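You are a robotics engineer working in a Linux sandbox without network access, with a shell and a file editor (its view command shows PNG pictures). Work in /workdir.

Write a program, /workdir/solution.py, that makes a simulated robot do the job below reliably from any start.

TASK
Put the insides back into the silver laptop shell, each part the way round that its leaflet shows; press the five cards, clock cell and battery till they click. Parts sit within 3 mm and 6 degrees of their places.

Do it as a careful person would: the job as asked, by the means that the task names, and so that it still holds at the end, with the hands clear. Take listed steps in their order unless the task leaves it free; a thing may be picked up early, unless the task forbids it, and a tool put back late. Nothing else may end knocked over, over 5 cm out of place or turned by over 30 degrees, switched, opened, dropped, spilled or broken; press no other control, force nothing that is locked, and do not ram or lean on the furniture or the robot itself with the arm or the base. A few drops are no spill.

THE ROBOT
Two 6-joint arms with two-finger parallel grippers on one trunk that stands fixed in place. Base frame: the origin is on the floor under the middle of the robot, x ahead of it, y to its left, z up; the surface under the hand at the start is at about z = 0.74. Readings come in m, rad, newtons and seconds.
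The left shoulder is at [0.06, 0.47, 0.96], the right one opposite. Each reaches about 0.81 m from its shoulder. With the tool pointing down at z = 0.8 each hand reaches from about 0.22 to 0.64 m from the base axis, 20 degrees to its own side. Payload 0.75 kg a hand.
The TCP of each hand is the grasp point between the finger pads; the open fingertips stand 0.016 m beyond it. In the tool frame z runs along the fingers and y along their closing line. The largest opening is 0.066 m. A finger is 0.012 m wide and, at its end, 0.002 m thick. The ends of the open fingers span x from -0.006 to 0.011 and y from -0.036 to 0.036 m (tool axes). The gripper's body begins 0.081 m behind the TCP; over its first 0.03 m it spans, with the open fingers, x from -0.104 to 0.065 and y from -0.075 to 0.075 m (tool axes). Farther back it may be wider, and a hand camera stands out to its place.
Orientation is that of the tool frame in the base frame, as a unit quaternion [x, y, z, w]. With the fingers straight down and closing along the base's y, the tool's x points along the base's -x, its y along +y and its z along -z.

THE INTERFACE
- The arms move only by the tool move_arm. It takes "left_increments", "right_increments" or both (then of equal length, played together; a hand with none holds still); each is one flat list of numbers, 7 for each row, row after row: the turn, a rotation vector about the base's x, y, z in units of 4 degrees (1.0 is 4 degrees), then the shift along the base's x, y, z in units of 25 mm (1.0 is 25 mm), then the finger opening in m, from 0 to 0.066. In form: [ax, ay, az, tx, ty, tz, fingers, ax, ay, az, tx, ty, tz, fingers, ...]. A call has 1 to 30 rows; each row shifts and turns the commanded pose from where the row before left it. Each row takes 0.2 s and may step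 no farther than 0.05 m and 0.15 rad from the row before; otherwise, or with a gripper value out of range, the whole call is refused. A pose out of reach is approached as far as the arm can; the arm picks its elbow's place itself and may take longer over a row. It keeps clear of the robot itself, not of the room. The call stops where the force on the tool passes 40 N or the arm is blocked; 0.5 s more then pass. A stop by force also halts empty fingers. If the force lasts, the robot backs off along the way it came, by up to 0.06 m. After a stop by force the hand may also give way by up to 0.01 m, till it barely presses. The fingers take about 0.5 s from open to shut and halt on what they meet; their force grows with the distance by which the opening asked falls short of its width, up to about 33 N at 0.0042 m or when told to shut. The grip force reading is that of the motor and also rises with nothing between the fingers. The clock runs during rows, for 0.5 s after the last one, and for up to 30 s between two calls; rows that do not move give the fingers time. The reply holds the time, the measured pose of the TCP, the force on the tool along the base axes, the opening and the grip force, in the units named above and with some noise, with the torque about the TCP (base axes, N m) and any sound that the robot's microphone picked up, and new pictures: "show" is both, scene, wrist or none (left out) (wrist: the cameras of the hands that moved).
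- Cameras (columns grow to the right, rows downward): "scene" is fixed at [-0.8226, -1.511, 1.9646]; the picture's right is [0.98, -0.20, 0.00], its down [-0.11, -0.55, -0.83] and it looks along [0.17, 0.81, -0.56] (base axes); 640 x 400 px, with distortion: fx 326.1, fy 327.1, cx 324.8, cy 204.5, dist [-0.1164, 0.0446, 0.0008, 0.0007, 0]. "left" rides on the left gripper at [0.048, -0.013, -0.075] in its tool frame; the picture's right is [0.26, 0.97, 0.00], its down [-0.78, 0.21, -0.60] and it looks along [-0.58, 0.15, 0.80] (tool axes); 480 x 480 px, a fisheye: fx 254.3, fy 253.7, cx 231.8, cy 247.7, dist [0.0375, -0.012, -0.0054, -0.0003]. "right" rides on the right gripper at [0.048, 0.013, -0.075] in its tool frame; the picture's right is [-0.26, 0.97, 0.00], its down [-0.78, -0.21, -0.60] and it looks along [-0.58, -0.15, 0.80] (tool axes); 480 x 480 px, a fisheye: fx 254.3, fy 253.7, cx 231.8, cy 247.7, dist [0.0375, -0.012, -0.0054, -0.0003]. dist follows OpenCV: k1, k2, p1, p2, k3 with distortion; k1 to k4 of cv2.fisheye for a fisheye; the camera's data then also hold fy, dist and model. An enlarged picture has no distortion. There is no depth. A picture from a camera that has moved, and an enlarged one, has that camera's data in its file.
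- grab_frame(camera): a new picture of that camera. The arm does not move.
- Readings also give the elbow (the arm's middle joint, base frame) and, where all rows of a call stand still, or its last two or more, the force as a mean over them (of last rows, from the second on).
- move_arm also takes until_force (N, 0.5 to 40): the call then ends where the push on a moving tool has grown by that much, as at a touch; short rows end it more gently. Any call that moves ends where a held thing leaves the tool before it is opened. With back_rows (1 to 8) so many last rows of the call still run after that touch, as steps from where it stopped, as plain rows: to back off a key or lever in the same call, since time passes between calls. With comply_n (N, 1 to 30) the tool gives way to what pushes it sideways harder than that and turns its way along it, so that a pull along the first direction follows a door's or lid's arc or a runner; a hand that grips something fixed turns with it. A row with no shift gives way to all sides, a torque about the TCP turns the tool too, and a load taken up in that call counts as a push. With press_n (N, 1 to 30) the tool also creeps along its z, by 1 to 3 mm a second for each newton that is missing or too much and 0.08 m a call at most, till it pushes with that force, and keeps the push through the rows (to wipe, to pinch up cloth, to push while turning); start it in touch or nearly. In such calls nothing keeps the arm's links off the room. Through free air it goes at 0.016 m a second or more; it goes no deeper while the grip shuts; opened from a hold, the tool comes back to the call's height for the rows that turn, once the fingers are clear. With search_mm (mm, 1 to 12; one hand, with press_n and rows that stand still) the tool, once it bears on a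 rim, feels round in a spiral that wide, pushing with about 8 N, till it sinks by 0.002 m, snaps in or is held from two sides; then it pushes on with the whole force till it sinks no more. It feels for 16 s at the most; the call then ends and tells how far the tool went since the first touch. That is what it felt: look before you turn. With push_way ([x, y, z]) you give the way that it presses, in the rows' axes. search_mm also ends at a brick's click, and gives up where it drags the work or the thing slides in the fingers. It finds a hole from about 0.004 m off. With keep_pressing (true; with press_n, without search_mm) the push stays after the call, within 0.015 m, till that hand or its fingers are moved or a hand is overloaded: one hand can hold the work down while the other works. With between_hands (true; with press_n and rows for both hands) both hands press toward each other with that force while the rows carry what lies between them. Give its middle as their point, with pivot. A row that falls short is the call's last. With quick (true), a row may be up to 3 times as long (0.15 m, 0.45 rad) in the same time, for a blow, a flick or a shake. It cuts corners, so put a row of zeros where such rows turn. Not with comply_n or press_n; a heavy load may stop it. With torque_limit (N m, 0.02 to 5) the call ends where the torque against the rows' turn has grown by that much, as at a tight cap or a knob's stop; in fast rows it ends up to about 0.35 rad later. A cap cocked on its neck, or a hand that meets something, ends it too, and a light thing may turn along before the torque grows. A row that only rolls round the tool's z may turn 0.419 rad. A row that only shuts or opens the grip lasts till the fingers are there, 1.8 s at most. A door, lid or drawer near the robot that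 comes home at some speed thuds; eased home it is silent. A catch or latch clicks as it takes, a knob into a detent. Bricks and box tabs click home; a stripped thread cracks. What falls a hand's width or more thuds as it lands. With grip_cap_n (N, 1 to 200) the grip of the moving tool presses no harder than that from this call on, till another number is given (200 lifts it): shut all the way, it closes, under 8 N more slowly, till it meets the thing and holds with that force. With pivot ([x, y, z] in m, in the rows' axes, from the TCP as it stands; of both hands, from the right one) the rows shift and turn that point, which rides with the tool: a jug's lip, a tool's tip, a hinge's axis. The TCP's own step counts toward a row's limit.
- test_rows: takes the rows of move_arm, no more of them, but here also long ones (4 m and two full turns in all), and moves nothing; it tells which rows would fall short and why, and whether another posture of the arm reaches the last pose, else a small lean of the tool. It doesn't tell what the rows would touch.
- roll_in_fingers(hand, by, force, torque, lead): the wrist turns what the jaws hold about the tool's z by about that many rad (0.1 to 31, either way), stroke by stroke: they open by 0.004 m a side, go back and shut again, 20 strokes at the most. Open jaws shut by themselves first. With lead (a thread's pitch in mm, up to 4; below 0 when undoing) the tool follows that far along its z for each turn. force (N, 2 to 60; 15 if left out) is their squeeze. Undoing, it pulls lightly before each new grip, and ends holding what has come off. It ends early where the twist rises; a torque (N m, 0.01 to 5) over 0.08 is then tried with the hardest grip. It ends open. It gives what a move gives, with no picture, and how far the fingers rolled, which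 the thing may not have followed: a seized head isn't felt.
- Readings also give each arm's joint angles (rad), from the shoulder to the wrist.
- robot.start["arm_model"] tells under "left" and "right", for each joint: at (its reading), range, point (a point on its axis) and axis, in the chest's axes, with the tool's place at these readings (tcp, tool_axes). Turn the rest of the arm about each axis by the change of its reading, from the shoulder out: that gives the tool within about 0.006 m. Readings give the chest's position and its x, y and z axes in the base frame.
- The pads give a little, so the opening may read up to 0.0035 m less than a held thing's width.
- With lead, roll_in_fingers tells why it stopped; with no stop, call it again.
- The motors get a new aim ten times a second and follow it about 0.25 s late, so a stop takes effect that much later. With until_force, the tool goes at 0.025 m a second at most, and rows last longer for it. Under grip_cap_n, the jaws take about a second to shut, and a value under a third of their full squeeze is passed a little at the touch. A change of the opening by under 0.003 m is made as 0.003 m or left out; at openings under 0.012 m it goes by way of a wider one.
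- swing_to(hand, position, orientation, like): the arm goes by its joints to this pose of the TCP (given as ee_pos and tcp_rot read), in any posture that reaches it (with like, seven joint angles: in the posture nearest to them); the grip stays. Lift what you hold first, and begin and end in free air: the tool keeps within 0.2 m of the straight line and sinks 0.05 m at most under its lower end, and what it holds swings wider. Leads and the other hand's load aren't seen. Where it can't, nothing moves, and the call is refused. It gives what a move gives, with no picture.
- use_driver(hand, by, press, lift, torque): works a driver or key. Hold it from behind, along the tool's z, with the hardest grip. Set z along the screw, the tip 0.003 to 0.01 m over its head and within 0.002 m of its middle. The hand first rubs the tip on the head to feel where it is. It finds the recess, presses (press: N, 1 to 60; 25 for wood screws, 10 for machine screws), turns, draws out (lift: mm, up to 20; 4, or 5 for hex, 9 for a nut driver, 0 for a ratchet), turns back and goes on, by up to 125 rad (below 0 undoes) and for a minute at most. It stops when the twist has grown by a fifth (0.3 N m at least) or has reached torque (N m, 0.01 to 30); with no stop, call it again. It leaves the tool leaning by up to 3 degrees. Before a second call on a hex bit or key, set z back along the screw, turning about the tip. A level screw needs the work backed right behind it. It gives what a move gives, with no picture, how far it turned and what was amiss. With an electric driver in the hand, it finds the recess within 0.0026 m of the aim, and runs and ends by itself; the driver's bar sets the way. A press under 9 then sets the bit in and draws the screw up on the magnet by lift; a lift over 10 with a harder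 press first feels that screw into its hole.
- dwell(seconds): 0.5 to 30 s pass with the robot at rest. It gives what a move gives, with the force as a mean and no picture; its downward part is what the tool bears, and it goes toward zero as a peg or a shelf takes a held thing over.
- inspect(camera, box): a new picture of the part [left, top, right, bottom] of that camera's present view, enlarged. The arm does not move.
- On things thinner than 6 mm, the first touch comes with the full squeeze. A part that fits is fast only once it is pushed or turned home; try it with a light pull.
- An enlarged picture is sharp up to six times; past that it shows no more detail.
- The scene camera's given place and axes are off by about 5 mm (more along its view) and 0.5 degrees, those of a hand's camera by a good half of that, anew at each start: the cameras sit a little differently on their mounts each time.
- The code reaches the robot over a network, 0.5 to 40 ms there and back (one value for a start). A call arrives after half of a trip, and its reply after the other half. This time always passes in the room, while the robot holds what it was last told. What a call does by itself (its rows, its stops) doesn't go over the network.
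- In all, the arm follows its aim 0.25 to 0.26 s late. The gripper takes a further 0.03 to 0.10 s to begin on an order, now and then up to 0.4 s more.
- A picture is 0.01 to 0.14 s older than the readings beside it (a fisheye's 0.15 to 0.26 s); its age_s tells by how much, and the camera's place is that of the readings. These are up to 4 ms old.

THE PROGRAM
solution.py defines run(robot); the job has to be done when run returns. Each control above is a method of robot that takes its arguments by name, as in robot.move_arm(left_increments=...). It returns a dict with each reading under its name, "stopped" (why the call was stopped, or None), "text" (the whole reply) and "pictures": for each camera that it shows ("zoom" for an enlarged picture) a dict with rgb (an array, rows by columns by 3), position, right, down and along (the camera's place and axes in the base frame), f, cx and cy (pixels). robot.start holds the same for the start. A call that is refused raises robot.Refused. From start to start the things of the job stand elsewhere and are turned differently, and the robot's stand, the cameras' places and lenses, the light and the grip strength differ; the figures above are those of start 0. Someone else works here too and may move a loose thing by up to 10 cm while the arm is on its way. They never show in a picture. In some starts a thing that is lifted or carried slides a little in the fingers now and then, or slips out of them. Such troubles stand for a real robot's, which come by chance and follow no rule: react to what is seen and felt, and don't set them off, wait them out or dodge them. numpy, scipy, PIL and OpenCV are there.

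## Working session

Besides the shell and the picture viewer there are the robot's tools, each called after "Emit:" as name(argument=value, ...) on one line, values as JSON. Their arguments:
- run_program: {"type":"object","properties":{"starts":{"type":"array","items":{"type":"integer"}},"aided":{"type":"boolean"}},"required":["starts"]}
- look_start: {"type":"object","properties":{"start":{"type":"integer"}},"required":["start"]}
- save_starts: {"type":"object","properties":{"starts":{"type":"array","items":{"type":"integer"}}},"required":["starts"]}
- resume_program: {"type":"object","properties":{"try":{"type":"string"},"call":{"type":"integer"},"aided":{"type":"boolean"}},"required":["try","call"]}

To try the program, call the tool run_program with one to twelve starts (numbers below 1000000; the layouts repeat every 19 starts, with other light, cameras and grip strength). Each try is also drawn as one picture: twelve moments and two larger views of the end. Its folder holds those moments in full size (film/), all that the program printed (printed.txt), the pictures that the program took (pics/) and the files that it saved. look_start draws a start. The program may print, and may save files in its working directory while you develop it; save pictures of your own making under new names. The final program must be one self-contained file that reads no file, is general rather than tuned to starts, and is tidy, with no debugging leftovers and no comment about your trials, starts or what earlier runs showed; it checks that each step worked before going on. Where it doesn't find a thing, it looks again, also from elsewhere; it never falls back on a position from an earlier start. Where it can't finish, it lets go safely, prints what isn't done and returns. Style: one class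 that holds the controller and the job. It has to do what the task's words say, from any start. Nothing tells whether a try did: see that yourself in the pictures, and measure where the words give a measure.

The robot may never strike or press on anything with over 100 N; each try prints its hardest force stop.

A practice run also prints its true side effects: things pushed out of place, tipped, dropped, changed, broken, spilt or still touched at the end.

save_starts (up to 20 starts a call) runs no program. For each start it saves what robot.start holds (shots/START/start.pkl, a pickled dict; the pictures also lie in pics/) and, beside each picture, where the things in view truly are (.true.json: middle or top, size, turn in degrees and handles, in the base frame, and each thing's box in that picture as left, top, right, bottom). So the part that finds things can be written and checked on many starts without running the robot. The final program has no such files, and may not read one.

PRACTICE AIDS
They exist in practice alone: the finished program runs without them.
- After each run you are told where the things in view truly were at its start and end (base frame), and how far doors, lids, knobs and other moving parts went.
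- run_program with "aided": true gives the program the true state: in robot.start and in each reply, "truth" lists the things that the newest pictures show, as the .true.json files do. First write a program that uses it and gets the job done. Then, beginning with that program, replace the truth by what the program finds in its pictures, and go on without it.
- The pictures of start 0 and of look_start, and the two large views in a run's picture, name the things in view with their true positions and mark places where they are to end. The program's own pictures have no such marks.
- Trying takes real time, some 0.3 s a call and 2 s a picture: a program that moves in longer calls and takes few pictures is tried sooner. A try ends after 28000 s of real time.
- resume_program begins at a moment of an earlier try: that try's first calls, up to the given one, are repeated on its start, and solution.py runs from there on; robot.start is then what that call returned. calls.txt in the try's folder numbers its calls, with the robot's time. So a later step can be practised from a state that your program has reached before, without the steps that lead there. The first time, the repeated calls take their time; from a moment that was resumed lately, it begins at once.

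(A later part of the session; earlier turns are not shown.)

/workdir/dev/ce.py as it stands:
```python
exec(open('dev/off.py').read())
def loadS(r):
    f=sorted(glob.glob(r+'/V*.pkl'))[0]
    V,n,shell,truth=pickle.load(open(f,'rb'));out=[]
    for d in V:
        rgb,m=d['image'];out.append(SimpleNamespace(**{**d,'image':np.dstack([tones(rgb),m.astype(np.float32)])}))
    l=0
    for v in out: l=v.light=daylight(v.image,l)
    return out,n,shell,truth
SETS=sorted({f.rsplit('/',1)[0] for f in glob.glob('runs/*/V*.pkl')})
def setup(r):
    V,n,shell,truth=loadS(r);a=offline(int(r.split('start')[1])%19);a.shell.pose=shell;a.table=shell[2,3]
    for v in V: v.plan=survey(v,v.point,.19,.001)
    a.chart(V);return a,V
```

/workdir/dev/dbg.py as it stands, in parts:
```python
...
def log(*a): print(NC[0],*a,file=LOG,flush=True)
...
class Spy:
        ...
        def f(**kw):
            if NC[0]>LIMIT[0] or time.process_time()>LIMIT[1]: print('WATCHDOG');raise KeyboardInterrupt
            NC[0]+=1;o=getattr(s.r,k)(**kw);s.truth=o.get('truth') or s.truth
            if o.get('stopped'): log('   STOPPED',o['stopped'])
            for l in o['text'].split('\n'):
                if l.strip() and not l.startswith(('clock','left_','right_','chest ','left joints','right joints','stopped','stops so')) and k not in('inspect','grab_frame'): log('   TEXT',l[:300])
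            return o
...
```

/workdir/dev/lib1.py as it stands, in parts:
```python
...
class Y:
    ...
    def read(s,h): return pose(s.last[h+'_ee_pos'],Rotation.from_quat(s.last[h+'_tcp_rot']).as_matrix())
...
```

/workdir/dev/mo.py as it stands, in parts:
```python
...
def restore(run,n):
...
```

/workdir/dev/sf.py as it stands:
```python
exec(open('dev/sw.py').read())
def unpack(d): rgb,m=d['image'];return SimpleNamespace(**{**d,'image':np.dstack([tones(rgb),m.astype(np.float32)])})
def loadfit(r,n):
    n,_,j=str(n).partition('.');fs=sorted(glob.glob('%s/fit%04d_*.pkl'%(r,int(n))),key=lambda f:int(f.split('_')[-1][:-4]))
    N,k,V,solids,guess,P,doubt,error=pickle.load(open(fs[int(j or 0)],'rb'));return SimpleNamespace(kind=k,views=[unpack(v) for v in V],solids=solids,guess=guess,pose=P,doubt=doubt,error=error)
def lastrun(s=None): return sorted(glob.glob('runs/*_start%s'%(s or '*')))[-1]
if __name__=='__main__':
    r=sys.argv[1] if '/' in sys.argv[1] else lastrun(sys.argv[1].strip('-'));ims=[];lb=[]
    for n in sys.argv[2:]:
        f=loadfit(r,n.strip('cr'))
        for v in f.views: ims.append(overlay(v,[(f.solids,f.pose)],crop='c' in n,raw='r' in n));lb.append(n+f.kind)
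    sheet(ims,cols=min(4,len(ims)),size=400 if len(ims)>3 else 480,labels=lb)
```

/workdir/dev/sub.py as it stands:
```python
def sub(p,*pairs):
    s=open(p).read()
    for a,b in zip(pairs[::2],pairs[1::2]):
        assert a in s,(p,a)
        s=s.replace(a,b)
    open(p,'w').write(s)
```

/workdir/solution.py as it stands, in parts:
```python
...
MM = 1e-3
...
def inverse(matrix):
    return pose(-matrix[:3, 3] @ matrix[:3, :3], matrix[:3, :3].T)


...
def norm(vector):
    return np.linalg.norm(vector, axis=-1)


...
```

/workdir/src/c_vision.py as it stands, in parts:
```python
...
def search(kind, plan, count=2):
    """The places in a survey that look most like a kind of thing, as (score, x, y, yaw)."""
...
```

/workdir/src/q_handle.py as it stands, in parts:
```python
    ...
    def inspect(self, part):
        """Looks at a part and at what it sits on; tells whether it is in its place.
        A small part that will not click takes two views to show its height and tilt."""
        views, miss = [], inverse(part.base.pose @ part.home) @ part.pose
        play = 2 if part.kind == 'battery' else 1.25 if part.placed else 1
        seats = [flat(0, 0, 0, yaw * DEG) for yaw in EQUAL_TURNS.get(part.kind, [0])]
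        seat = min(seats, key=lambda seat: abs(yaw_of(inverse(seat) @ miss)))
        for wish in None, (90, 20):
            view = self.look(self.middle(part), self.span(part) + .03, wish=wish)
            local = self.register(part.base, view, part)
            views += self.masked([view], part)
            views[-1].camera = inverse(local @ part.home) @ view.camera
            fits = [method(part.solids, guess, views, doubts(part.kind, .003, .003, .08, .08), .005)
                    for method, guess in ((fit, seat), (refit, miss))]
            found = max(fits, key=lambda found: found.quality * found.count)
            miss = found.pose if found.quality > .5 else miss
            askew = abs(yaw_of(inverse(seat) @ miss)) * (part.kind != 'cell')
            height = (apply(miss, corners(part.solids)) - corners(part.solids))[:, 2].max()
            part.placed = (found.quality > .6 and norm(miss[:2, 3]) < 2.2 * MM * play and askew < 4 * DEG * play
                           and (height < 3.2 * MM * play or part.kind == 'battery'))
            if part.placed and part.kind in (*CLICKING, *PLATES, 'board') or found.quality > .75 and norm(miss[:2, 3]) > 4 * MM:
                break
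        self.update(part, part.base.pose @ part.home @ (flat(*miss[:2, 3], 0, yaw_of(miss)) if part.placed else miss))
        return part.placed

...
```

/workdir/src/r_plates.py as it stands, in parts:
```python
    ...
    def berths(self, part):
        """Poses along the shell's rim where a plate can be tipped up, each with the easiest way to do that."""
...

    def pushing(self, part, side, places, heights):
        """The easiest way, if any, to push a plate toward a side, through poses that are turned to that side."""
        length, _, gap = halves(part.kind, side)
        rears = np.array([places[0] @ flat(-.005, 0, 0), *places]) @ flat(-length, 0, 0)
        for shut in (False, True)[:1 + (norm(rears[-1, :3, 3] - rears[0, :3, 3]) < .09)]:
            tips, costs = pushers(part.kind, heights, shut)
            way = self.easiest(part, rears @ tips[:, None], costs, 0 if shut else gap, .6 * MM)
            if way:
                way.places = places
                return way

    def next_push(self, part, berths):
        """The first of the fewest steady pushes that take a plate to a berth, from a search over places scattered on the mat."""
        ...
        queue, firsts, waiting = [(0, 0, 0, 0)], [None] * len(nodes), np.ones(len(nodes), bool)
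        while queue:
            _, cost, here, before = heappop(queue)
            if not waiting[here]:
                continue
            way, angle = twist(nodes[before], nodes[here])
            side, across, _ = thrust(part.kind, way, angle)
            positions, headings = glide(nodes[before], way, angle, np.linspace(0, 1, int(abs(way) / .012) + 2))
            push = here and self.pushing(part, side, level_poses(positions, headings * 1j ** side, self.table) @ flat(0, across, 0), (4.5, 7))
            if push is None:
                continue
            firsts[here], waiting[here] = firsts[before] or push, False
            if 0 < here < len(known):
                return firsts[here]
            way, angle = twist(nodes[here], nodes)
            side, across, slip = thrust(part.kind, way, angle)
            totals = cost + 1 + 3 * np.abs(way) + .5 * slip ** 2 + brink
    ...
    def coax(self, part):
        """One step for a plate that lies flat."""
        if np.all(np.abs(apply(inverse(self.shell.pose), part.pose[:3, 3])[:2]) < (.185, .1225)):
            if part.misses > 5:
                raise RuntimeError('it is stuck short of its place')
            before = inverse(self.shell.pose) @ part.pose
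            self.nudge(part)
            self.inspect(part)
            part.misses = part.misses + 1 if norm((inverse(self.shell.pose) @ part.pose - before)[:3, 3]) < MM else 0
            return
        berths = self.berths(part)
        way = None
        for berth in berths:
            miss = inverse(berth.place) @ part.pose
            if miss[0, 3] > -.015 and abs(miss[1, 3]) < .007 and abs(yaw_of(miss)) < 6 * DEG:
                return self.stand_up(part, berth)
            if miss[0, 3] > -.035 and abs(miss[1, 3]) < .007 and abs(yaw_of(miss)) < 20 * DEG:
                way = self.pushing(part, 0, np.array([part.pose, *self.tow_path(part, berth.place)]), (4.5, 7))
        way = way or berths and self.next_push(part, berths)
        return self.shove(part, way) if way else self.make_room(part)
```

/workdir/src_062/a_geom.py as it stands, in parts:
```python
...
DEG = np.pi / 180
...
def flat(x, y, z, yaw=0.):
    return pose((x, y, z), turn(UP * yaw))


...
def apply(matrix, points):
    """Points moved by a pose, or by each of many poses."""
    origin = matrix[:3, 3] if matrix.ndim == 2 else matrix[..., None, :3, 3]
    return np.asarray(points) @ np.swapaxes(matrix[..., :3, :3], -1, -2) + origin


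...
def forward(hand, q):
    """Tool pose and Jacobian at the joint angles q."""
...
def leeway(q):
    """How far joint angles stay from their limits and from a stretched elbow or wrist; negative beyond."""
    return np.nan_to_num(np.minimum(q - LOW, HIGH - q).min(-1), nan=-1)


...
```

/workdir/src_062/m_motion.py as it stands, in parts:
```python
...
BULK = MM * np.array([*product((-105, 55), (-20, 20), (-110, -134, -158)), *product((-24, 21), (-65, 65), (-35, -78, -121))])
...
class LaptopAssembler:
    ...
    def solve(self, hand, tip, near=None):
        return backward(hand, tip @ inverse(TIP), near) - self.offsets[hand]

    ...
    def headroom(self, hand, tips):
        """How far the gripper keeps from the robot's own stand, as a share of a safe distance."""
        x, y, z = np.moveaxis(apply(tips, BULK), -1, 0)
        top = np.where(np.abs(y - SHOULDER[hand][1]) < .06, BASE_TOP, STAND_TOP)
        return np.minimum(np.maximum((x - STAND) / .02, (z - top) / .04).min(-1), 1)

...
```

```bash
cd /workdir; ls runs/063_start81 | grep -v -e '^fit' -e '^state' -e '^mark' | head; sed -n '745,762p' runs/063_start81/calls.txt | cut -c1-400; grep -n '^38[47] \|^41[03] ' runs/063_start75/log.txt | cut -c1-140; python3 dev/sf.py runs/063_start75 384.1c 384.1cr 387.1c 387.1cr 421.1c 421.1cr 423.1c 423.1cr
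```

```text
V0080.pkl
V0638.pkl
V1143.pkl
calls.txt
film
film.png
log.txt
pics
printed.txt
solution.py
745 1388.4 s move_arm
746 1390.1 s move_arm
747 1392.4 s move_arm
748 1392.5 s inspect
749 1395.9 s move_arm
750 1397.6 s move_arm
751 1398.7 s move_arm
752 1400.2 s move_arm
753 1402.0 s move_arm
754 1405.1 s move_arm
755 1405.1 s inspect
756 1409.1 s move_arm
757 1410.8 s move_arm
758 1411.9 s move_arm
759 1413.4 s move_arm
760 1415.2 s move_arm
761 1418.3 s move_arm
762 1418.3 s inspect
217:384      fit ? q0.89 n304 [0.3 -0.7 -0.1 | 0.0 0.0 -0.0] z8.0
218:384      fit cell q0.56 n62 [-1.8 1.4 1.7 | -0.2 -0.0 -0.0] z-738.3
219:384      fit cell q0.63 n71 [-0.7 -0.5 7.4 | -0.8 0.8 -0.0] z-730.2
220:384      fit cell q0.40 n45 [-1.1 0.7 1.7 | -0.3 -0.1 -0.0] z-735.9
221:384      fit cell q0.48 n54 [2.0 0.2 3.6 | -0.4 0.4 0.0] z-734.0
222:384      fit cell q0.53 n59 [-1.3 -1.6 2.0 | 0.0 0.1 0.0] z-735.6
223:384      fit cell q0.71 n80 [-0.1 2.8 8.1 | -1.2 0.3 0.0] z-729.5
224:387      fit ? q0.79 n491 [0.9 -0.7 -0.2 | 0.2 -0.0 -0.2] z7.9
225:387      fit cell q0.37 n99 [-2.2 1.1 -0.4 | -0.5 -0.4 -0.0] z-740.4
226:387      fit cell q0.48 n125 [-1.3 -1.4 -2.6 | -1.7 1.9 -0.0] z-732.7
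227:387      fit cell q0.42 n110 [-2.9 -0.3 0.8 | -0.7 -0.6 -0.0] z-729.4
228:387      fit cell q0.41 n112 [0.1 -2.8 1.5 | -6.2 0.8 -0.0] z-728.6
229:387      fit cell q0.39 n101 [-0.2 -3.1 1.4 | 0.0 0.6 0.0] z-728.8
230:387      fit cell q0.45 n116 [-1.0 1.9 -2.6 | -1.4 2.1 -0.0] z-732.8
231:387    inspect cell False [2.5 -1.9 7.2 | -4.0 1.1 89.9][0.9 -0.9 9.8 | -1.3 0.5 90.0]
232:387 STATE cell t=699 cpu=55
245:410      fit ? q0.89 n482 [0.7 -0.0 -0.8 | 0.0 0.0 0.2] z7.4
246:410      fit cell q0.61 n54 [1.9 -1.7 2.4 | 0.3 0.4 -0.0] z-737.6
247:410      fit cell q0.88 n92 [-5.7 1.3 6.6 | 0.2 -0.1 -0.0] z-713.4
248:413      fit ? q0.81 n539 [-0.3 -0.3 -0.5 | 0.1 -0.0 -0.2] z7.6
249:413      fit cell q0.44 n98 [1.5 -2.3 0.4 | 0.9 -0.4 -0.0] z-739.6
250:413      fit cell q0.52 n128 [-0.0 -0.0 0.7 | -0.3 0.7 -0.0] z-712.6
251:413      fit cell q0.51 n128 [-3.5 -0.0 0.7 | -0.3 0.5 -0.0] z-712.6
252:413      fit cell q0.51 n125 [3.5 -0.0 0.6 | -0.4 0.9 0.0] z-712.8
253:413      fit cell q0.52 n127 [-0.0 -3.5 0.6 | 0.4 0.3 0.0] z-712.8
254:413      fit cell q0.51 n126 [0.0 3.5 0.6 | -0.5 0.1 0.0] z-712.8
255:413    inspect cell False [0.9 1.4 27.2 | -0.6 0.2 88.9][0.9 1.3 27.4 | -0.8 0.9 88.9]
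256:413 STATE cell t=746 cpu=57
```

View /tmp/a.png

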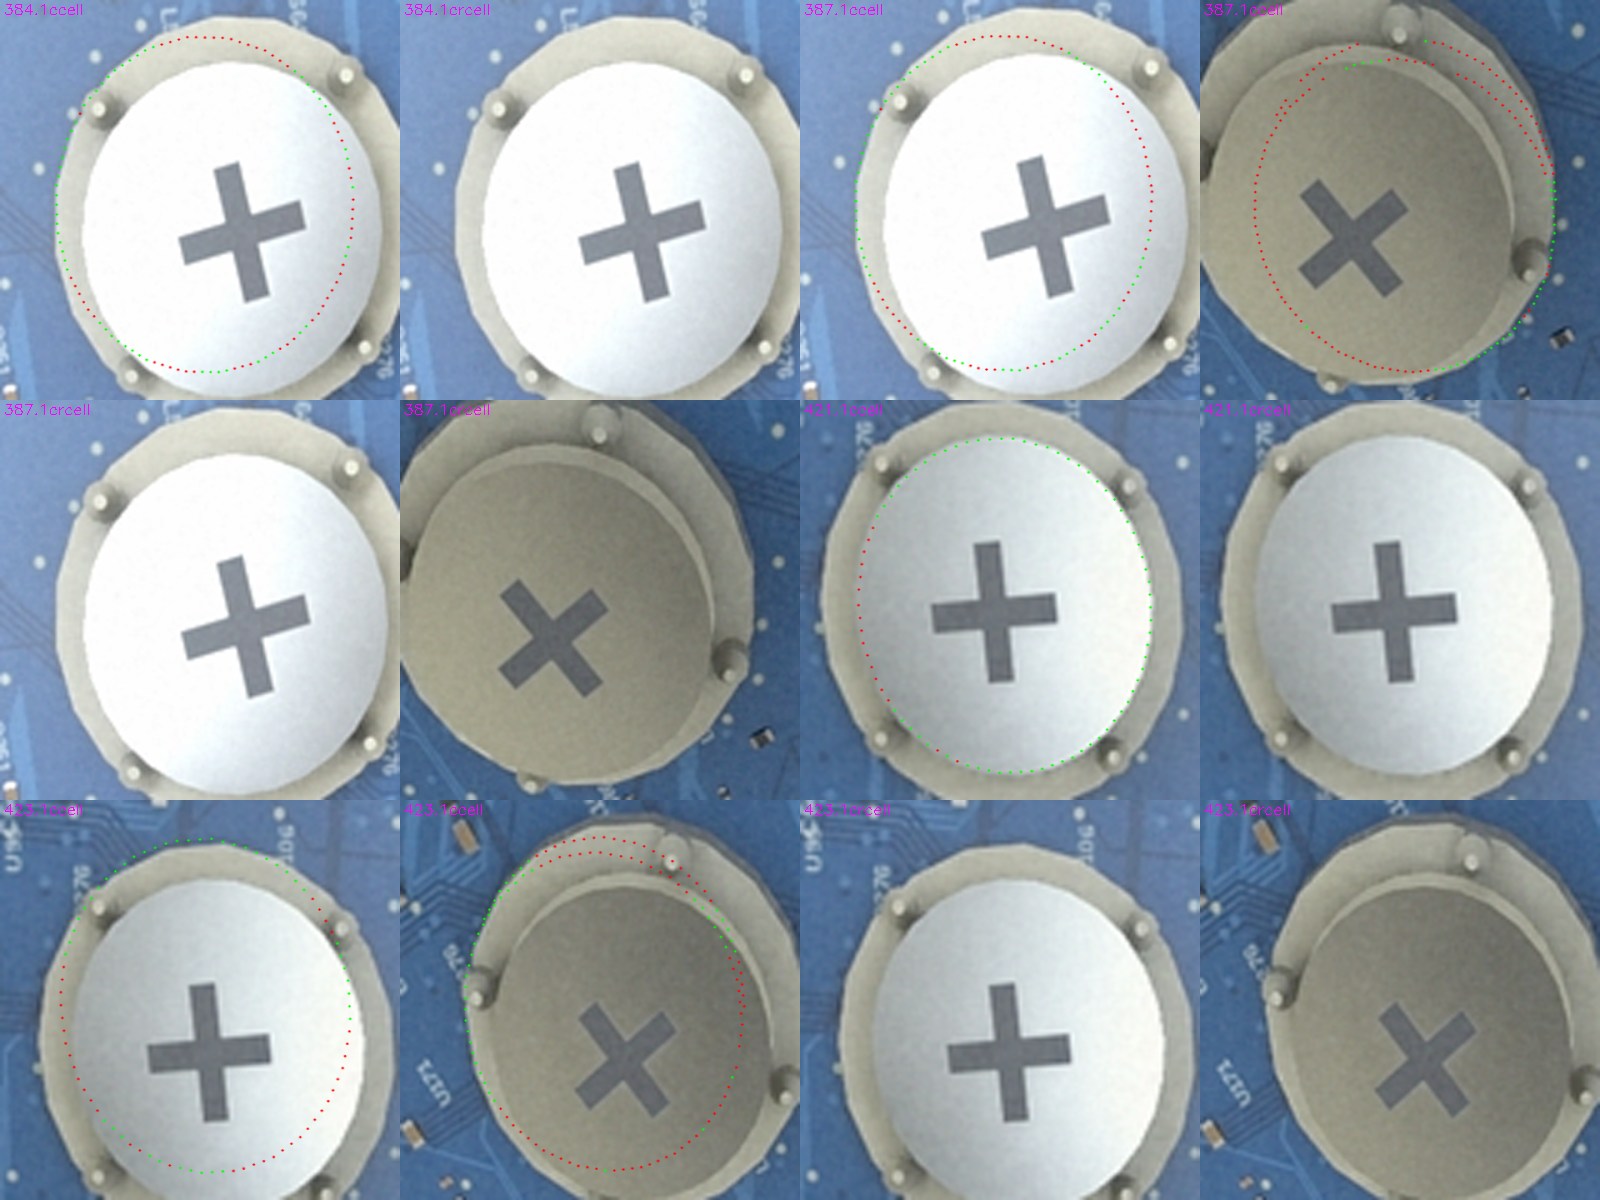

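```bash
cd /workdir; cat > dev/insp.py <<'EOF'
import glob,re,collections,numpy as np,sys
R=collections.defaultdict(list)
for r in sorted(sum([glob.glob('runs/%s_*'%p) for p in sys.argv[1:]],[])):
    try: L=open(r+'/log.txt').read().split('\n')
    except: continue
    for i,l in enumerate(L):
        m=re.match(r'(\d+)\s+inspect (\w+) (True|False) (\[.*?\])(\[.*\])',l)
        if m:
            n,k,ok=m.group(1,2,3);F=[]
            for x in L[i-1::-1]:
                if not x.startswith(n+' ') or 'fit '+k not in x: break
                q,c=re.search(r'q([\d.]+) n(\d+)',x).groups();F.append((float(q)*int(c),float(q),int(c),float(x.split(' z')[-1])+740))
            if F: R[k,ok].append((*max(F)[1:],r[5:],n,m.group(5)))
for (k,ok),a in sorted(R.items()):
    q=np.array([x[0] for x in a]);z=np.array([x[2] for x in a])
    print('%-8s%-6s n=%3d q min %.2f p5 %.2f med %.2f  z p5 %.1f med %.1f p95 %.1f'%(k,ok,len(a),q.min(),np.percentile(q,5),np.median(q),*np.percentile(z,[5,50,95])))
    if ok=='False' and k not in('drive','caddy'):
        for x in a: print('      ',x)
EOF
python3 dev/insp.py 056 057 058 059 062 063
```

```text
battery False  n= 11 q min 0.84 p5 0.86 med 0.96  z p5 2.9 med 3.4 p95 7.0
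       (0.95, 627, 2.7999999999999545, '056_start11', '1427', '[-1.5 2.0 2.8 | 5.2 -1.0 -0.0]')
       (0.97, 615, 3.2999999999999545, '056_start11', '1537', '[-1.2 1.9 3.3 | 4.9 -1.3 -0.2]')
       (0.97, 597, 3.2999999999999545, '056_start11', '1592', '[-1.4 2.1 3.3 | 5.3 -0.5 -0.2]')
       (0.97, 585, 3.7000000000000455, '056_start11', '1609', '[-1.2 2.1 3.7 | 7.2 0.0 -0.1]')
       (0.95, 639, 3.2999999999999545, '056_start11', '1627', '[-1.3 2.9 3.3 | 10.2 -0.0 -0.1]')
       (0.97, 616, 3.5, '056_start12', '1068', '[-0.2 1.5 3.5 | 4.7 -0.7 -0.0]')
       (0.97, 601, 3.1000000000000227, '056_start12', '1085', '[-0.5 1.7 3.1 | 6.3 -0.5 -0.1]')
       (0.84, 505, 9.700000000000045, '056_start12', '1338', '[0.3 -1.1 9.7 | 3.4 -4.4 -1.4]')
       (0.96, 565, 4.2999999999999545, '056_start12', '1356', '[1.9 1.6 4.3 | 5.1 -1.5 -0.0]')
       (0.88, 582, 4.0, '057_start16', '1297', '[2.5 1.4 4.0 | -0.5 -2.4 0.5]')
       (0.94, 227, 3.3999999999999773, '057_start16', '1426', '[3.6 1.9 3.2 | 1.1 -0.6 0.4]')
battery True   n= 44 q min 0.78 p5 0.81 med 0.93  z p5 1.7 med 4.1 p95 7.6
blower  False  n=  1 q min 0.99 p5 0.99 med 0.99  z p5 6.3 med 6.3 p95 6.3
       (0.99, 258, 6.2999999999999545, '056_start9', '98', '[-1.0 -4.3 6.3 | 0.2 -10.8 -2.1]')
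blower  True   n= 39 q min 0.90 p5 0.91 med 0.94  z p5 -0.2 med -0.1 p95 0.2
board   True   n= 42 q min 0.93 p5 0.96 med 0.97  z p5 -0.8 med -0.3 p95 -0.2
caddy   False  n= 29 q min 0.79 p5 0.89 med 0.91  z p5 3.1 med 3.5 p95 4.1
caddy   True   n=116 q min 0.79 p5 0.98 med 1.00  z p5 -1.2 med -0.3 p95 0.8
cell    False  n=  5 q min 0.48 p5 0.49 med 0.53  z p5 4.1 med 7.3 p95 27.7
       (0.73, 254, 4.2999999999999545, '057_start13', '497', '[1.3 -1.4 4.1 | 3.8 2.8 60.1]')
       (0.61, 194, 4.100000000000023, '057_start13', '514', '[1.3 -1.8 4.1 | 2.1 4.9 60.4]')
       (0.48, 125, 7.2999999999999545, '063_start75', '387', '[0.9 -0.9 9.8 | -1.3 0.5 90.0]')
       (0.52, 128, 27.399999999999977, '063_start75', '413', '[0.9 1.3 27.4 | -0.8 0.9 88.9]')
       (0.53, 130, 27.799999999999955, '063_start75', '423', '[0.2 -0.9 27.9 | 0.5 0.2 88.9]')
cell    True   n= 41 q min 0.61 p5 0.71 med 1.00  z p5 1.1 med 1.4 p95 2.0
chip    True   n= 40 q min 0.75 p5 0.80 med 0.85  z p5 -0.7 med -0.6 p95 0.2
drive   False  n= 82 q min 0.76 p5 0.89 med 1.00  z p5 -1.1 med 0.3 p95 3.8
drive   True   n=100 q min 0.71 p5 0.94 med 1.00  z p5 -1.2 med -0.6 p95 0.0
hinge   False  n=  4 q min 0.31 p5 0.31 med 0.34  z p5 -1.4 med -0.7 p95 4.3
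       (0.34, 283, -1.3999999999999773, '058_start37', '1252', '[-0.4 0.3 0.0 | -0.0 0.0 0.1]')
       (0.43, 347, -0.10000000000002274, '059_start30', '1594', '[0.4 -0.6 1.9 | -0.2 0.3 -0.3]')
       (0.31, 245, 5.100000000000023, '059_start31', '1196', '[0.3 0.7 4.3 | 0.5 0.0 -0.3]')
       (0.33, 281, -1.2000000000000455, '062_start56', '1725', '[-0.6 -0.6 0.0 | 0.0 0.0 0.1]')
hinge   True   n=151 q min 0.65 p5 0.73 med 0.80  z p5 -0.9 med 0.3 p95 1.1
jack    False  n=  1 q min 0.78 p5 0.78 med 0.78  z p5 3.3 med 3.3 p95 3.3
       (0.78, 214, 3.2999999999999545, '062_start46', '161', '[-1.4 0.9 3.3 | -3.8 3.9 -1.6]')
jack    True   n=121 q min 0.53 p5 0.82 med 0.89  z p5 -0.2 med 0.1 p95 0.5
memory  False  n=  7 q min 0.63 p5 0.63 med 0.65  z p5 0.9 med 1.1 p95 3.6
       (0.89, 1150, 3.7000000000000455, '057_start16', '395', '[0.1 0.3 3.7 | -0.4 -0.5 4.2]')
       (0.91, 1018, 3.3999999999999773, '057_start16', '412', '[-0.3 -0.1 3.4 | -0.2 -0.1 4.7]')
       (0.64, 712, 1.2000000000000455, '062_start50', '390', '[3.1 5.2 1.2 | -1.5 0.1 -3.8]')
       (0.65, 721, 1.1000000000000227, '062_start50', '440', '[5.7 5.1 1.0 | -1.2 0.7 -8.1]')
       (0.65, 728, 0.8999999999999773, '062_start50', '484', '[3.5 5.1 0.8 | -1.6 0.8 -3.3]')
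       (0.64, 746, 1.0, '062_start50', '524', '[4.4 7.0 1.0 | -1.5 0.9 -5.4]')
       (0.63, 662, 1.0, '062_start50', '566', '[2.7 3.2 1.1 | -1.3 0.9 -2.7]')
memory  True   n= 82 q min 0.61 p5 0.64 med 0.83  z p5 1.2 med 1.5 p95 2.0
modem   True   n= 40 q min 0.86 p5 0.87 med 0.89  z p5 1.0 med 2.1 p95 2.7
pipe    False  n=  2 q min 0.62 p5 0.63 med 0.68  z p5 -1.8 med 0.5 p95 2.8
       (0.73, 1003, 3.0, '063_start68', '387', '[1.1 1.3 3.0 | -1.3 -4.5 0.6]')
       (0.62, 761, -2.0, '063_start76', '486', '[0.1 -0.2 -2.0 | 1.0 -1.3 0.8]')
pipe    True   n=117 q min 0.61 p5 0.69 med 0.73  z p5 -2.2 med -1.3 p95 -0.2
port    True   n=121 q min 0.89 p5 0.90 med 0.92  z p5 0.1 med 0.4 p95 0.7
radio   True   n= 40 q min 0.71 p5 0.71 med 0.78  z p5 -0.1 med 1.0 p95 1.6
reader  False  n=  3 q min 0.17 p5 0.25 med 0.94  z p5 1.9 med 2.6 p95 4.8
       (0.94, 1044, 2.6000000000000227, '062_start57', '875', '[-7.0 -6.4 2.6 | -3.4 3.1 -1.2]')
       (0.98, 415, 5.0, '062_start59', '719', '[3.2 -2.8 5.0 | -0.5 0.2 3.9]')
       (0.17, 221, 1.7999999999999545, '063_start76', '1054', '[-1.4 0.8 1.0 | 0.0 0.0 -0.0]')
reader  True   n=121 q min 0.83 p5 0.89 med 0.97  z p5 -0.4 med -0.1 p95 0.1
speaker False  n=  6 q min 0.79 p5 0.79 med 0.81  z p5 1.5 med 1.9 p95 3.9
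       (0.79, 304, 1.5, '057_start13', '1555', '[0.2 0.9 1.5 | -1.9 -7.8 179.8]')
       (0.8, 294, 1.7000000000000455, '057_start13', '1597', '[0.2 0.7 1.7 | 4.7 -0.8 -0.1]')
       (0.81, 299, 2.0, '062_start46', '1223', '[0.6 2.0 2.0 | 0.4 -10.8 178.9]')
       (0.81, 301, 1.5, '062_start46', '1309', '[0.6 1.2 1.5 | -0.0 -10.7 179.3]')
       (0.99, 316, 2.7999999999999545, '062_start49', '1315', '[-0.2 -2.3 2.8 | 1.8 12.0 179.3]')
       (0.85, 269, 4.2000000000000455, '063_start75', '1070', '[1.5 0.5 4.2 | 0.6 1.0 -0.1]')
speaker True   n=235 q min 0.77 p5 0.81 med 0.93  z p5 -0.4 med 0.1 p95 0.9
storage True   n= 49 q min 0.68 p5 0.86 med 0.94  z p5 0.8 med 1.8 p95 2.6
```

```bash
cd /workdir; cat > dev/insp2.py <<'EOF'
import glob,re,collections,numpy as np,sys
R=collections.defaultdict(list)
for r in sorted(sum([glob.glob('runs/%s_*'%p) for p in sys.argv[1:]],[])):
    try: L=open(r+'/log.txt').read().split('\n')
    except: continue
    for l in L:
        m=re.match(r'(\d+)\s+inspect (\w+) True \[(.*?)\]',l)
        if m:
            v=np.array(m.group(3).replace('|','').split(),float)
            R[m.group(2)].append((np.hypot(v[3],v[4]),v[2],np.hypot(v[0],v[1]),r[5:],m.group(1)))
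for k,a in sorted(R.items()):
    a.sort(reverse=True);print(k,'tilt med %.1f'%np.median([x[0] for x in a]),[('%.1f z%.1f xy%.1f'%x[:3],*x[3:]) for x in a[:4]])
EOF
python3 dev/insp2.py 057 058 059 062 063; grep -n 'STATE' runs/063_start81/log.txt | sed -n '20,30p'
```

```text
battery tilt med 3.7 [('6.0 z7.8 xy0.4', '057_start16', '1535'), ('5.8 z5.6 xy0.8', '059_start31', '994'), ('5.5 z7.0 xy0.9', '058_start40', '1227'), ('5.0 z5.5 xy0.8', '063_start77', '1096')]
blower tilt med 0.8 [('2.0 z-0.1 xy0.8', '059_start27', '132'), ('1.7 z-0.1 xy0.2', '062_start50', '121'), ('1.5 z-0.0 xy0.4', '058_start29', '118'), ('1.4 z-0.1 xy0.5', '062_start46', '119')]
board tilt med 0.4 [('0.8 z-0.3 xy0.2', '059_start27', '219'), ('0.8 z-0.3 xy0.1', '062_start46', '228'), ('0.6 z-0.6 xy0.4', '058_start40', '212'), ('0.6 z-0.8 xy0.1', '062_start59', '207')]
caddy tilt med 1.0 [('2.8 z-0.2 xy0.7', '057_start14', '1359'), ('2.7 z-0.6 xy0.7', '059_start30', '1699'), ('2.7 z-0.8 xy0.4', '058_start40', '1385'), ('2.5 z-1.2 xy0.7', '059_start38', '918')]
cell tilt med 0.8 [('6.6 z-3.1 xy2.9', '063_start78', '492'), ('3.2 z6.5 xy3.2', '063_start76', '801'), ('2.5 z1.7 xy0.1', '057_start1', '650'), ('1.7 z-4.1 xy3.1', '059_start32', '478')]
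chip tilt med 0.8 [('3.2 z0.3 xy1.1', '059_start40', '240'), ('2.9 z0.6 xy1.1', '063_start81', '234'), ('2.7 z0.0 xy0.8', '057_start15', '285'), ('2.7 z0.3 xy0.9', '062_start46', '261')]
drive tilt med 0.3 [('1.4 z-0.4 xy0.7', '057_start14', '1457'), ('0.7 z-0.3 xy0.9', '063_start77', '913'), ('0.6 z-0.2 xy0.4', '059_start30', '1065'), ('0.6 z-1.1 xy1.0', '063_start75', '1059')]
hinge tilt med 0.4 [('3.6 z1.0 xy0.4', '062_start57', '1476'), ('2.2 z-0.8 xy0.6', '058_start31', '1626'), ('1.0 z1.0 xy0.4', '058_start23', '1150'), ('0.9 z-0.6 xy0.4', '063_start76', '1654')]
jack tilt med 0.7 [('4.9 z0.5 xy1.5', '058_start28', '152'), ('4.3 z-0.3 xy1.4', '062_start46', '897'), ('4.0 z0.3 xy0.7', '059_start30', '155'), ('4.0 z0.0 xy1.3', '059_start26', '908')]
memory tilt med 0.5 [('1.6 z1.1 xy0.4', '062_start50', '552'), ('1.3 z1.5 xy0.3', '057_start13', '336'), ('1.3 z1.4 xy0.3', '062_start56', '341'), ('1.3 z1.6 xy0.3', '058_start33', '325')]
modem tilt med 0.7 [('1.7 z2.4 xy0.3', '057_start15', '468'), ('1.6 z0.7 xy0.1', '058_start28', '443'), ('1.5 z2.1 xy0.2', '057_start16', '511'), ('1.3 z1.2 xy0.0', '057_start17', '441')]
pipe tilt med 1.4 [('5.6 z2.1 xy1.8', '059_start27', '341'), ('5.0 z2.3 xy1.0', '059_start27', '1056'), ('4.9 z1.9 xy0.9', '059_start27', '1255'), ('4.7 z2.0 xy0.4', '059_start31', '271')]
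port tilt med 0.5 [('1.3 z0.4 xy0.5', '062_start56', '1544'), ('1.2 z0.4 xy0.0', '057_start17', '1273'), ('1.1 z0.4 xy0.4', '062_start56', '1231'), ('1.0 z0.4 xy0.5', '062_start56', '1698')]
radio tilt med 1.2 [('2.5 z1.4 xy0.2', '062_start56', '572'), ('2.1 z0.0 xy0.1', '063_start75', '527'), ('1.9 z-0.2 xy0.1', '063_start76', '874'), ('1.8 z1.0 xy0.2', '058_start37', '486')]
reader tilt med 0.5 [('1.6 z-0.5 xy0.3', '059_start27', '1066'), ('1.3 z-0.3 xy0.3', '057_start13', '1697'), ('1.1 z-0.2 xy0.3', '057_start13', '1422'), ('1.1 z0.0 xy0.7', '058_start40', '655')]
speaker tilt med 1.4 [('8.3 z0.8 xy0.9', '063_start76', '1488'), ('8.2 z1.4 xy1.5', '062_start46', '1472'), ('7.5 z-0.0 xy0.7', '063_start76', '1691'), ('7.4 z0.8 xy1.1', '062_start50', '1395')]
storage tilt med 0.8 [('1.9 z1.6 xy0.2', '057_start17', '518'), ('1.7 z2.5 xy0.5', '057_start3', '550'), ('1.6 z2.0 xy0.3', '058_start33', '484'), ('1.6 z2.0 xy0.4', '063_start81', '518')]
386:708 STATE drive t=1291 cpu=85
390:715 STATE drive t=1310 cpu=91
394:723 STATE drive t=1335 cpu=97
398:731 STATE drive t=1354 cpu=98
402:738 STATE drive t=1372 cpu=101
406:746 STATE drive t=1390 cpu=102
411:753 STATE drive t=1402 cpu=103
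416:760 STATE drive t=1415 cpu=105
420:767 STATE drive t=1434 cpu=106
427:779 STATE upright drive t=1465 cpu=107
484:810 STATE drive t=1513 cpu=109
```

```bash
cd /workdir; cat > /tmp/t.py <<'EOF'
__name__='x';exec(open('dev/mo.py').read())
np.set_printoptions(precision=3,suppress=True,linewidth=200)
a=restore('runs/063_start81',753)
p=[p for p in a.parts if p.kind=='drive'][0]
p.pose=flat(.2817,-.410,a.table,45.3*DEG)
w=a.next_push(p,a.berths(p));print(w.hand,w.gap,w.choice,w.cost)
for t in w.path[:9]:
    q=a.solve(w.hand,t);J=forward(w.hand,q)[1]
    B=apply(t,BULK);print(t[:3,3],t[:3,2],'q',q,'lee %.2f'%leeway(q),'sv %.3f'%np.linalg.svd(J)[1][-1],'head %.2f'%a.headroom(w.hand,t),B[B[:,0].argmin()])
EOF
python3 /tmp/t.py; ls runs/063_start81/pics | sed -n '1,3p'; ls runs/063_start81/pics | wc -l
```

```text
right 0.066 2 1.0071291777013056
[ 0.244 -0.482  0.745] [ 0.  0. -1.] q [-0.046  0.141  2.716 -0.001  0.267 -0.894] lee 0.09 sv 0.107 head 0.10 [ 0.183 -0.451  0.78 ]
[ 0.247 -0.478  0.745] [ 0.  0. -1.] q [-0.026  0.147  2.704 -0.001  0.273 -0.874] lee 0.09 sv 0.109 head 0.27 [ 0.186 -0.447  0.78 ]
[ 0.258 -0.471  0.745] [ 0.  0. -1.] q [ 0.011  0.164  2.667 -0.001  0.293 -0.887] lee 0.11 sv 0.116 head 0.74 [ 0.196 -0.443  0.78 ]
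[ 0.269 -0.463  0.745] [ 0.  0. -1.] q [ 0.048  0.181  2.63  -0.001  0.313 -0.9  ] lee 0.13 sv 0.123 head 1.00 [ 0.205 -0.439  0.78 ]
[ 0.279 -0.455  0.745] [ 0.  0. -1.] q [ 0.083  0.198  2.594 -0.001  0.333 -0.915] lee 0.15 sv 0.129 head 1.00 [ 0.214 -0.434  0.78 ]
[ 0.288 -0.447  0.745] [ 0.  0. -1.] q [ 0.117  0.215  2.557 -0.001  0.352 -0.931] lee 0.17 sv 0.136 head 1.00 [ 0.222 -0.429  0.78 ]
[ 0.297 -0.438  0.745] [ 0.  0. -1.] q [ 0.15   0.232  2.521 -0.001  0.372 -0.947] lee 0.19 sv 0.143 head 1.00 [ 0.231 -0.423  0.78 ]
[ 0.306 -0.428  0.745] [ 0.  0. -1.] q [ 0.183  0.249  2.484 -0.001  0.391 -0.964] lee 0.21 sv 0.149 head 1.00 [ 0.239 -0.417  0.78 ]
[ 0.314 -0.418  0.745] [ 0.  0. -1.] q [ 0.215  0.266  2.449 -0.001  0.41  -0.982] lee 0.23 sv 0.155 head 1.00 [ 0.247 -0.41   0.78 ]
000_left.json
000_left.png
000_right.json
552
```

```bash
cd /workdir; ls runs/063_start81/pics | grep png | awk -F_ '$1>=738 && $1<=765' ; ls runs/063_start81/pics | tail -4; ls runs/063_start81/film; python3 - <<'EOF'
import glob,cv2,numpy as np
L=open('/workdir/runs/063_start81/calls.txt').read().split('\n')
k=[int(l.split()[0]) for l in L if l.endswith('inspect')]
idx=[k.index(n) for n in (740,748,755,762)];print(idx)
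F=sorted(glob.glob('/workdir/runs/063_start81/pics/*zoom*.png'));print(len(F),len(k))
cv2.imwrite('/tmp/a.png',np.hstack([cv2.resize(cv2.imread(F[i]),(400,400)) for i in idx]))
EOF
```

```text
753_zoom.png
755_zoom.png
765_zoom.png
922_zoom.json
922_zoom.png
923_zoom.json
923_zoom.png
00_0s.png
01_57s.png
02_123s.png
03_229s.png
04_369s.png
05_575s.png
06_800s.png
07_1046s.png
08_1289s.png
09_1594s.png
10_1960s.png
11_2359s.png
[161, 162, 163, 164]
273 273
```

View /tmp/a.png

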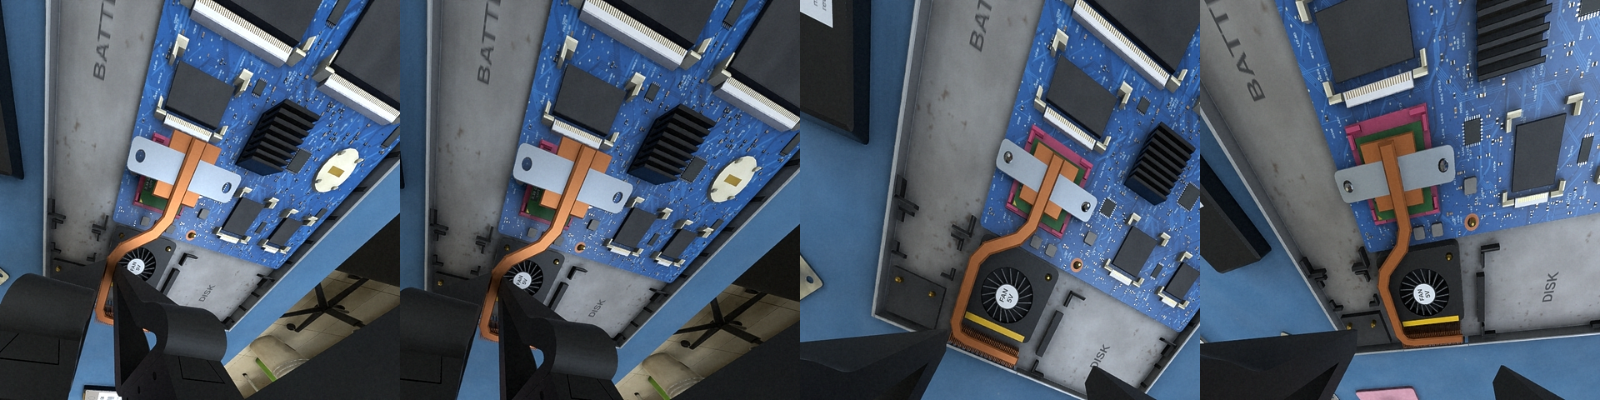

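```bash
cd /workdir; cat > dev/pic.py <<'EOF'
import glob,cv2,numpy as np,sys
r='/workdir/runs/'+sys.argv[1]
L=open(r+'/calls.txt').read().split('\n')
k=[int(l.split()[0]) for l in L if l.endswith('inspect')]
F=sorted(glob.glob(r+'/pics/*zoom*.png'),key=lambda f:int(f.split('/')[-1].split('_')[0]))
ims=[]
for n in sys.argv[2:]:
    i=np.argmin(np.abs(np.array(k)-int(n)));im=cv2.resize(cv2.imread(F[i]),(400,400));cv2.putText(im,str(k[i]),(5,15),0,.5,(255,0,255));ims.append(im)
while len(ims)>4 and len(ims)%4: ims.append(0*ims[0])
cv2.imwrite('/tmp/a.png',np.vstack([np.hstack(ims[i:i+4]) for i in range(0,len(ims),4)]))
EOF
python3 dev/pic.py 063_start81 740 748 755 762
```

```text
(no output)
```

View /tmp/a.png

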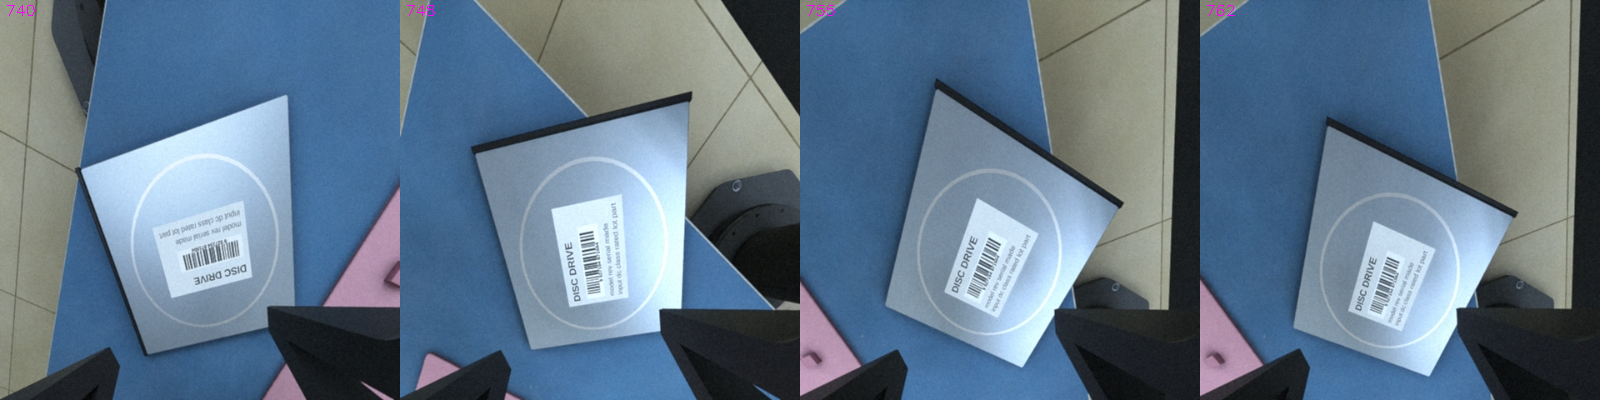

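```bash
cd /workdir; cat > /tmp/e.py <<'EOF'
exec(open('dev/sub.py').read())
sub('src/r_plates.py',
'''    def pushing(self, part, side, places, heights):
        """The easiest way, if any, to push a plate toward a side, through poses that are turned to that side."""
''','''    def pushing(self, part, side, places, heights=None):
        """The easiest way, if any, to push a plate toward a side, through poses that are turned to that side.
        Fingers that start near the table's edge keep higher, so that they cannot catch on it."""
''',
'''        for shut in (False, True)[:1 + (norm(rears''','''        heights = heights or ((4.5, 7) if cv2.pointPolygonTest(self.mat, rears[0, :2, 3], True) > .035 else (7,))
        for shut in (False, True)[:1 + (norm(rears''',
"@ flat(0, across, 0), (4.5, 7))","@ flat(0, across, 0))",
"berth.place)]), (4.5, 7))","berth.place)]))")
sub('src/q_handle.py',
'''        A small part that will not click takes two views to show its height and tilt."""
        views, miss = [], inverse(part.base.pose @ part.home) @ part.pose
        play = 2 if part.kind == 'battery' else 1.25 if part.placed else 1
''','''        A small part that will not click takes two views to show its height and tilt.
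        The battery and the cell only have to lie near enough to be pressed in."""
        views, miss, roughly = [], inverse(part.base.pose @ part.home) @ part.pose, part.kind in ('battery', 'cell')
        play = 2 if roughly else 1.25 if part.placed else 1
''',
"found.quality > .6 and norm(miss[:2, 3])","found.quality > .55 and norm(miss[:2, 3])",
"(height < 3.2 * MM * play or part.kind == 'battery')","(height < 3.2 * MM * play or roughly)")
EOF
python3 /tmp/e.py; python3 /tmp/t.py | head -3; bash dev/mk.sh; for n in 120 125 130 135 140; do echo $n $(awk -v n=$n 'length>n' solution.py | wc -l); done; python3 -m black --version; python3 -m pyflakes --version; python3 -m pylint --version; which ruff yapf autopep8 flake8; python3 --version
```

```text
right 0.066 2 0.9334768733303912
[ 0.245 -0.481  0.747] [ 0.  0. -1.] q [-0.042  0.129  2.713 -0.001  0.282 -0.89 ] lee 0.10 sv 0.109 head 0.13 [ 0.184 -0.45   0.782]
[ 0.248 -0.477  0.747] [ 0.  0. -1.] q [-0.022  0.135  2.702 -0.001  0.288 -0.87 ] lee 0.11 sv 0.111 head 0.31 [ 0.187 -0.447  0.782]
2117 solution.py
120 151
125 95
130 50
135 20
140 8
Python 3.13.15
python3.13: No module named black
python3.13: No module named pyflakes
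python3.13: No module named pylint
which: no ruff in (/usr/local/sbin:/usr/local/bin:/usr/sbin:/usr/bin:/sbin:/bin)
which: no yapf in (/usr/local/sbin:/usr/local/bin:/usr/sbin:/usr/bin:/sbin:/bin)
which: no autopep8 in (/usr/local/sbin:/usr/local/bin:/usr/sbin:/usr/bin:/sbin:/bin)
which: no flake8 in (/usr/local/sbin:/usr/local/bin:/usr/sbin:/usr/bin:/sbin:/bin)
```

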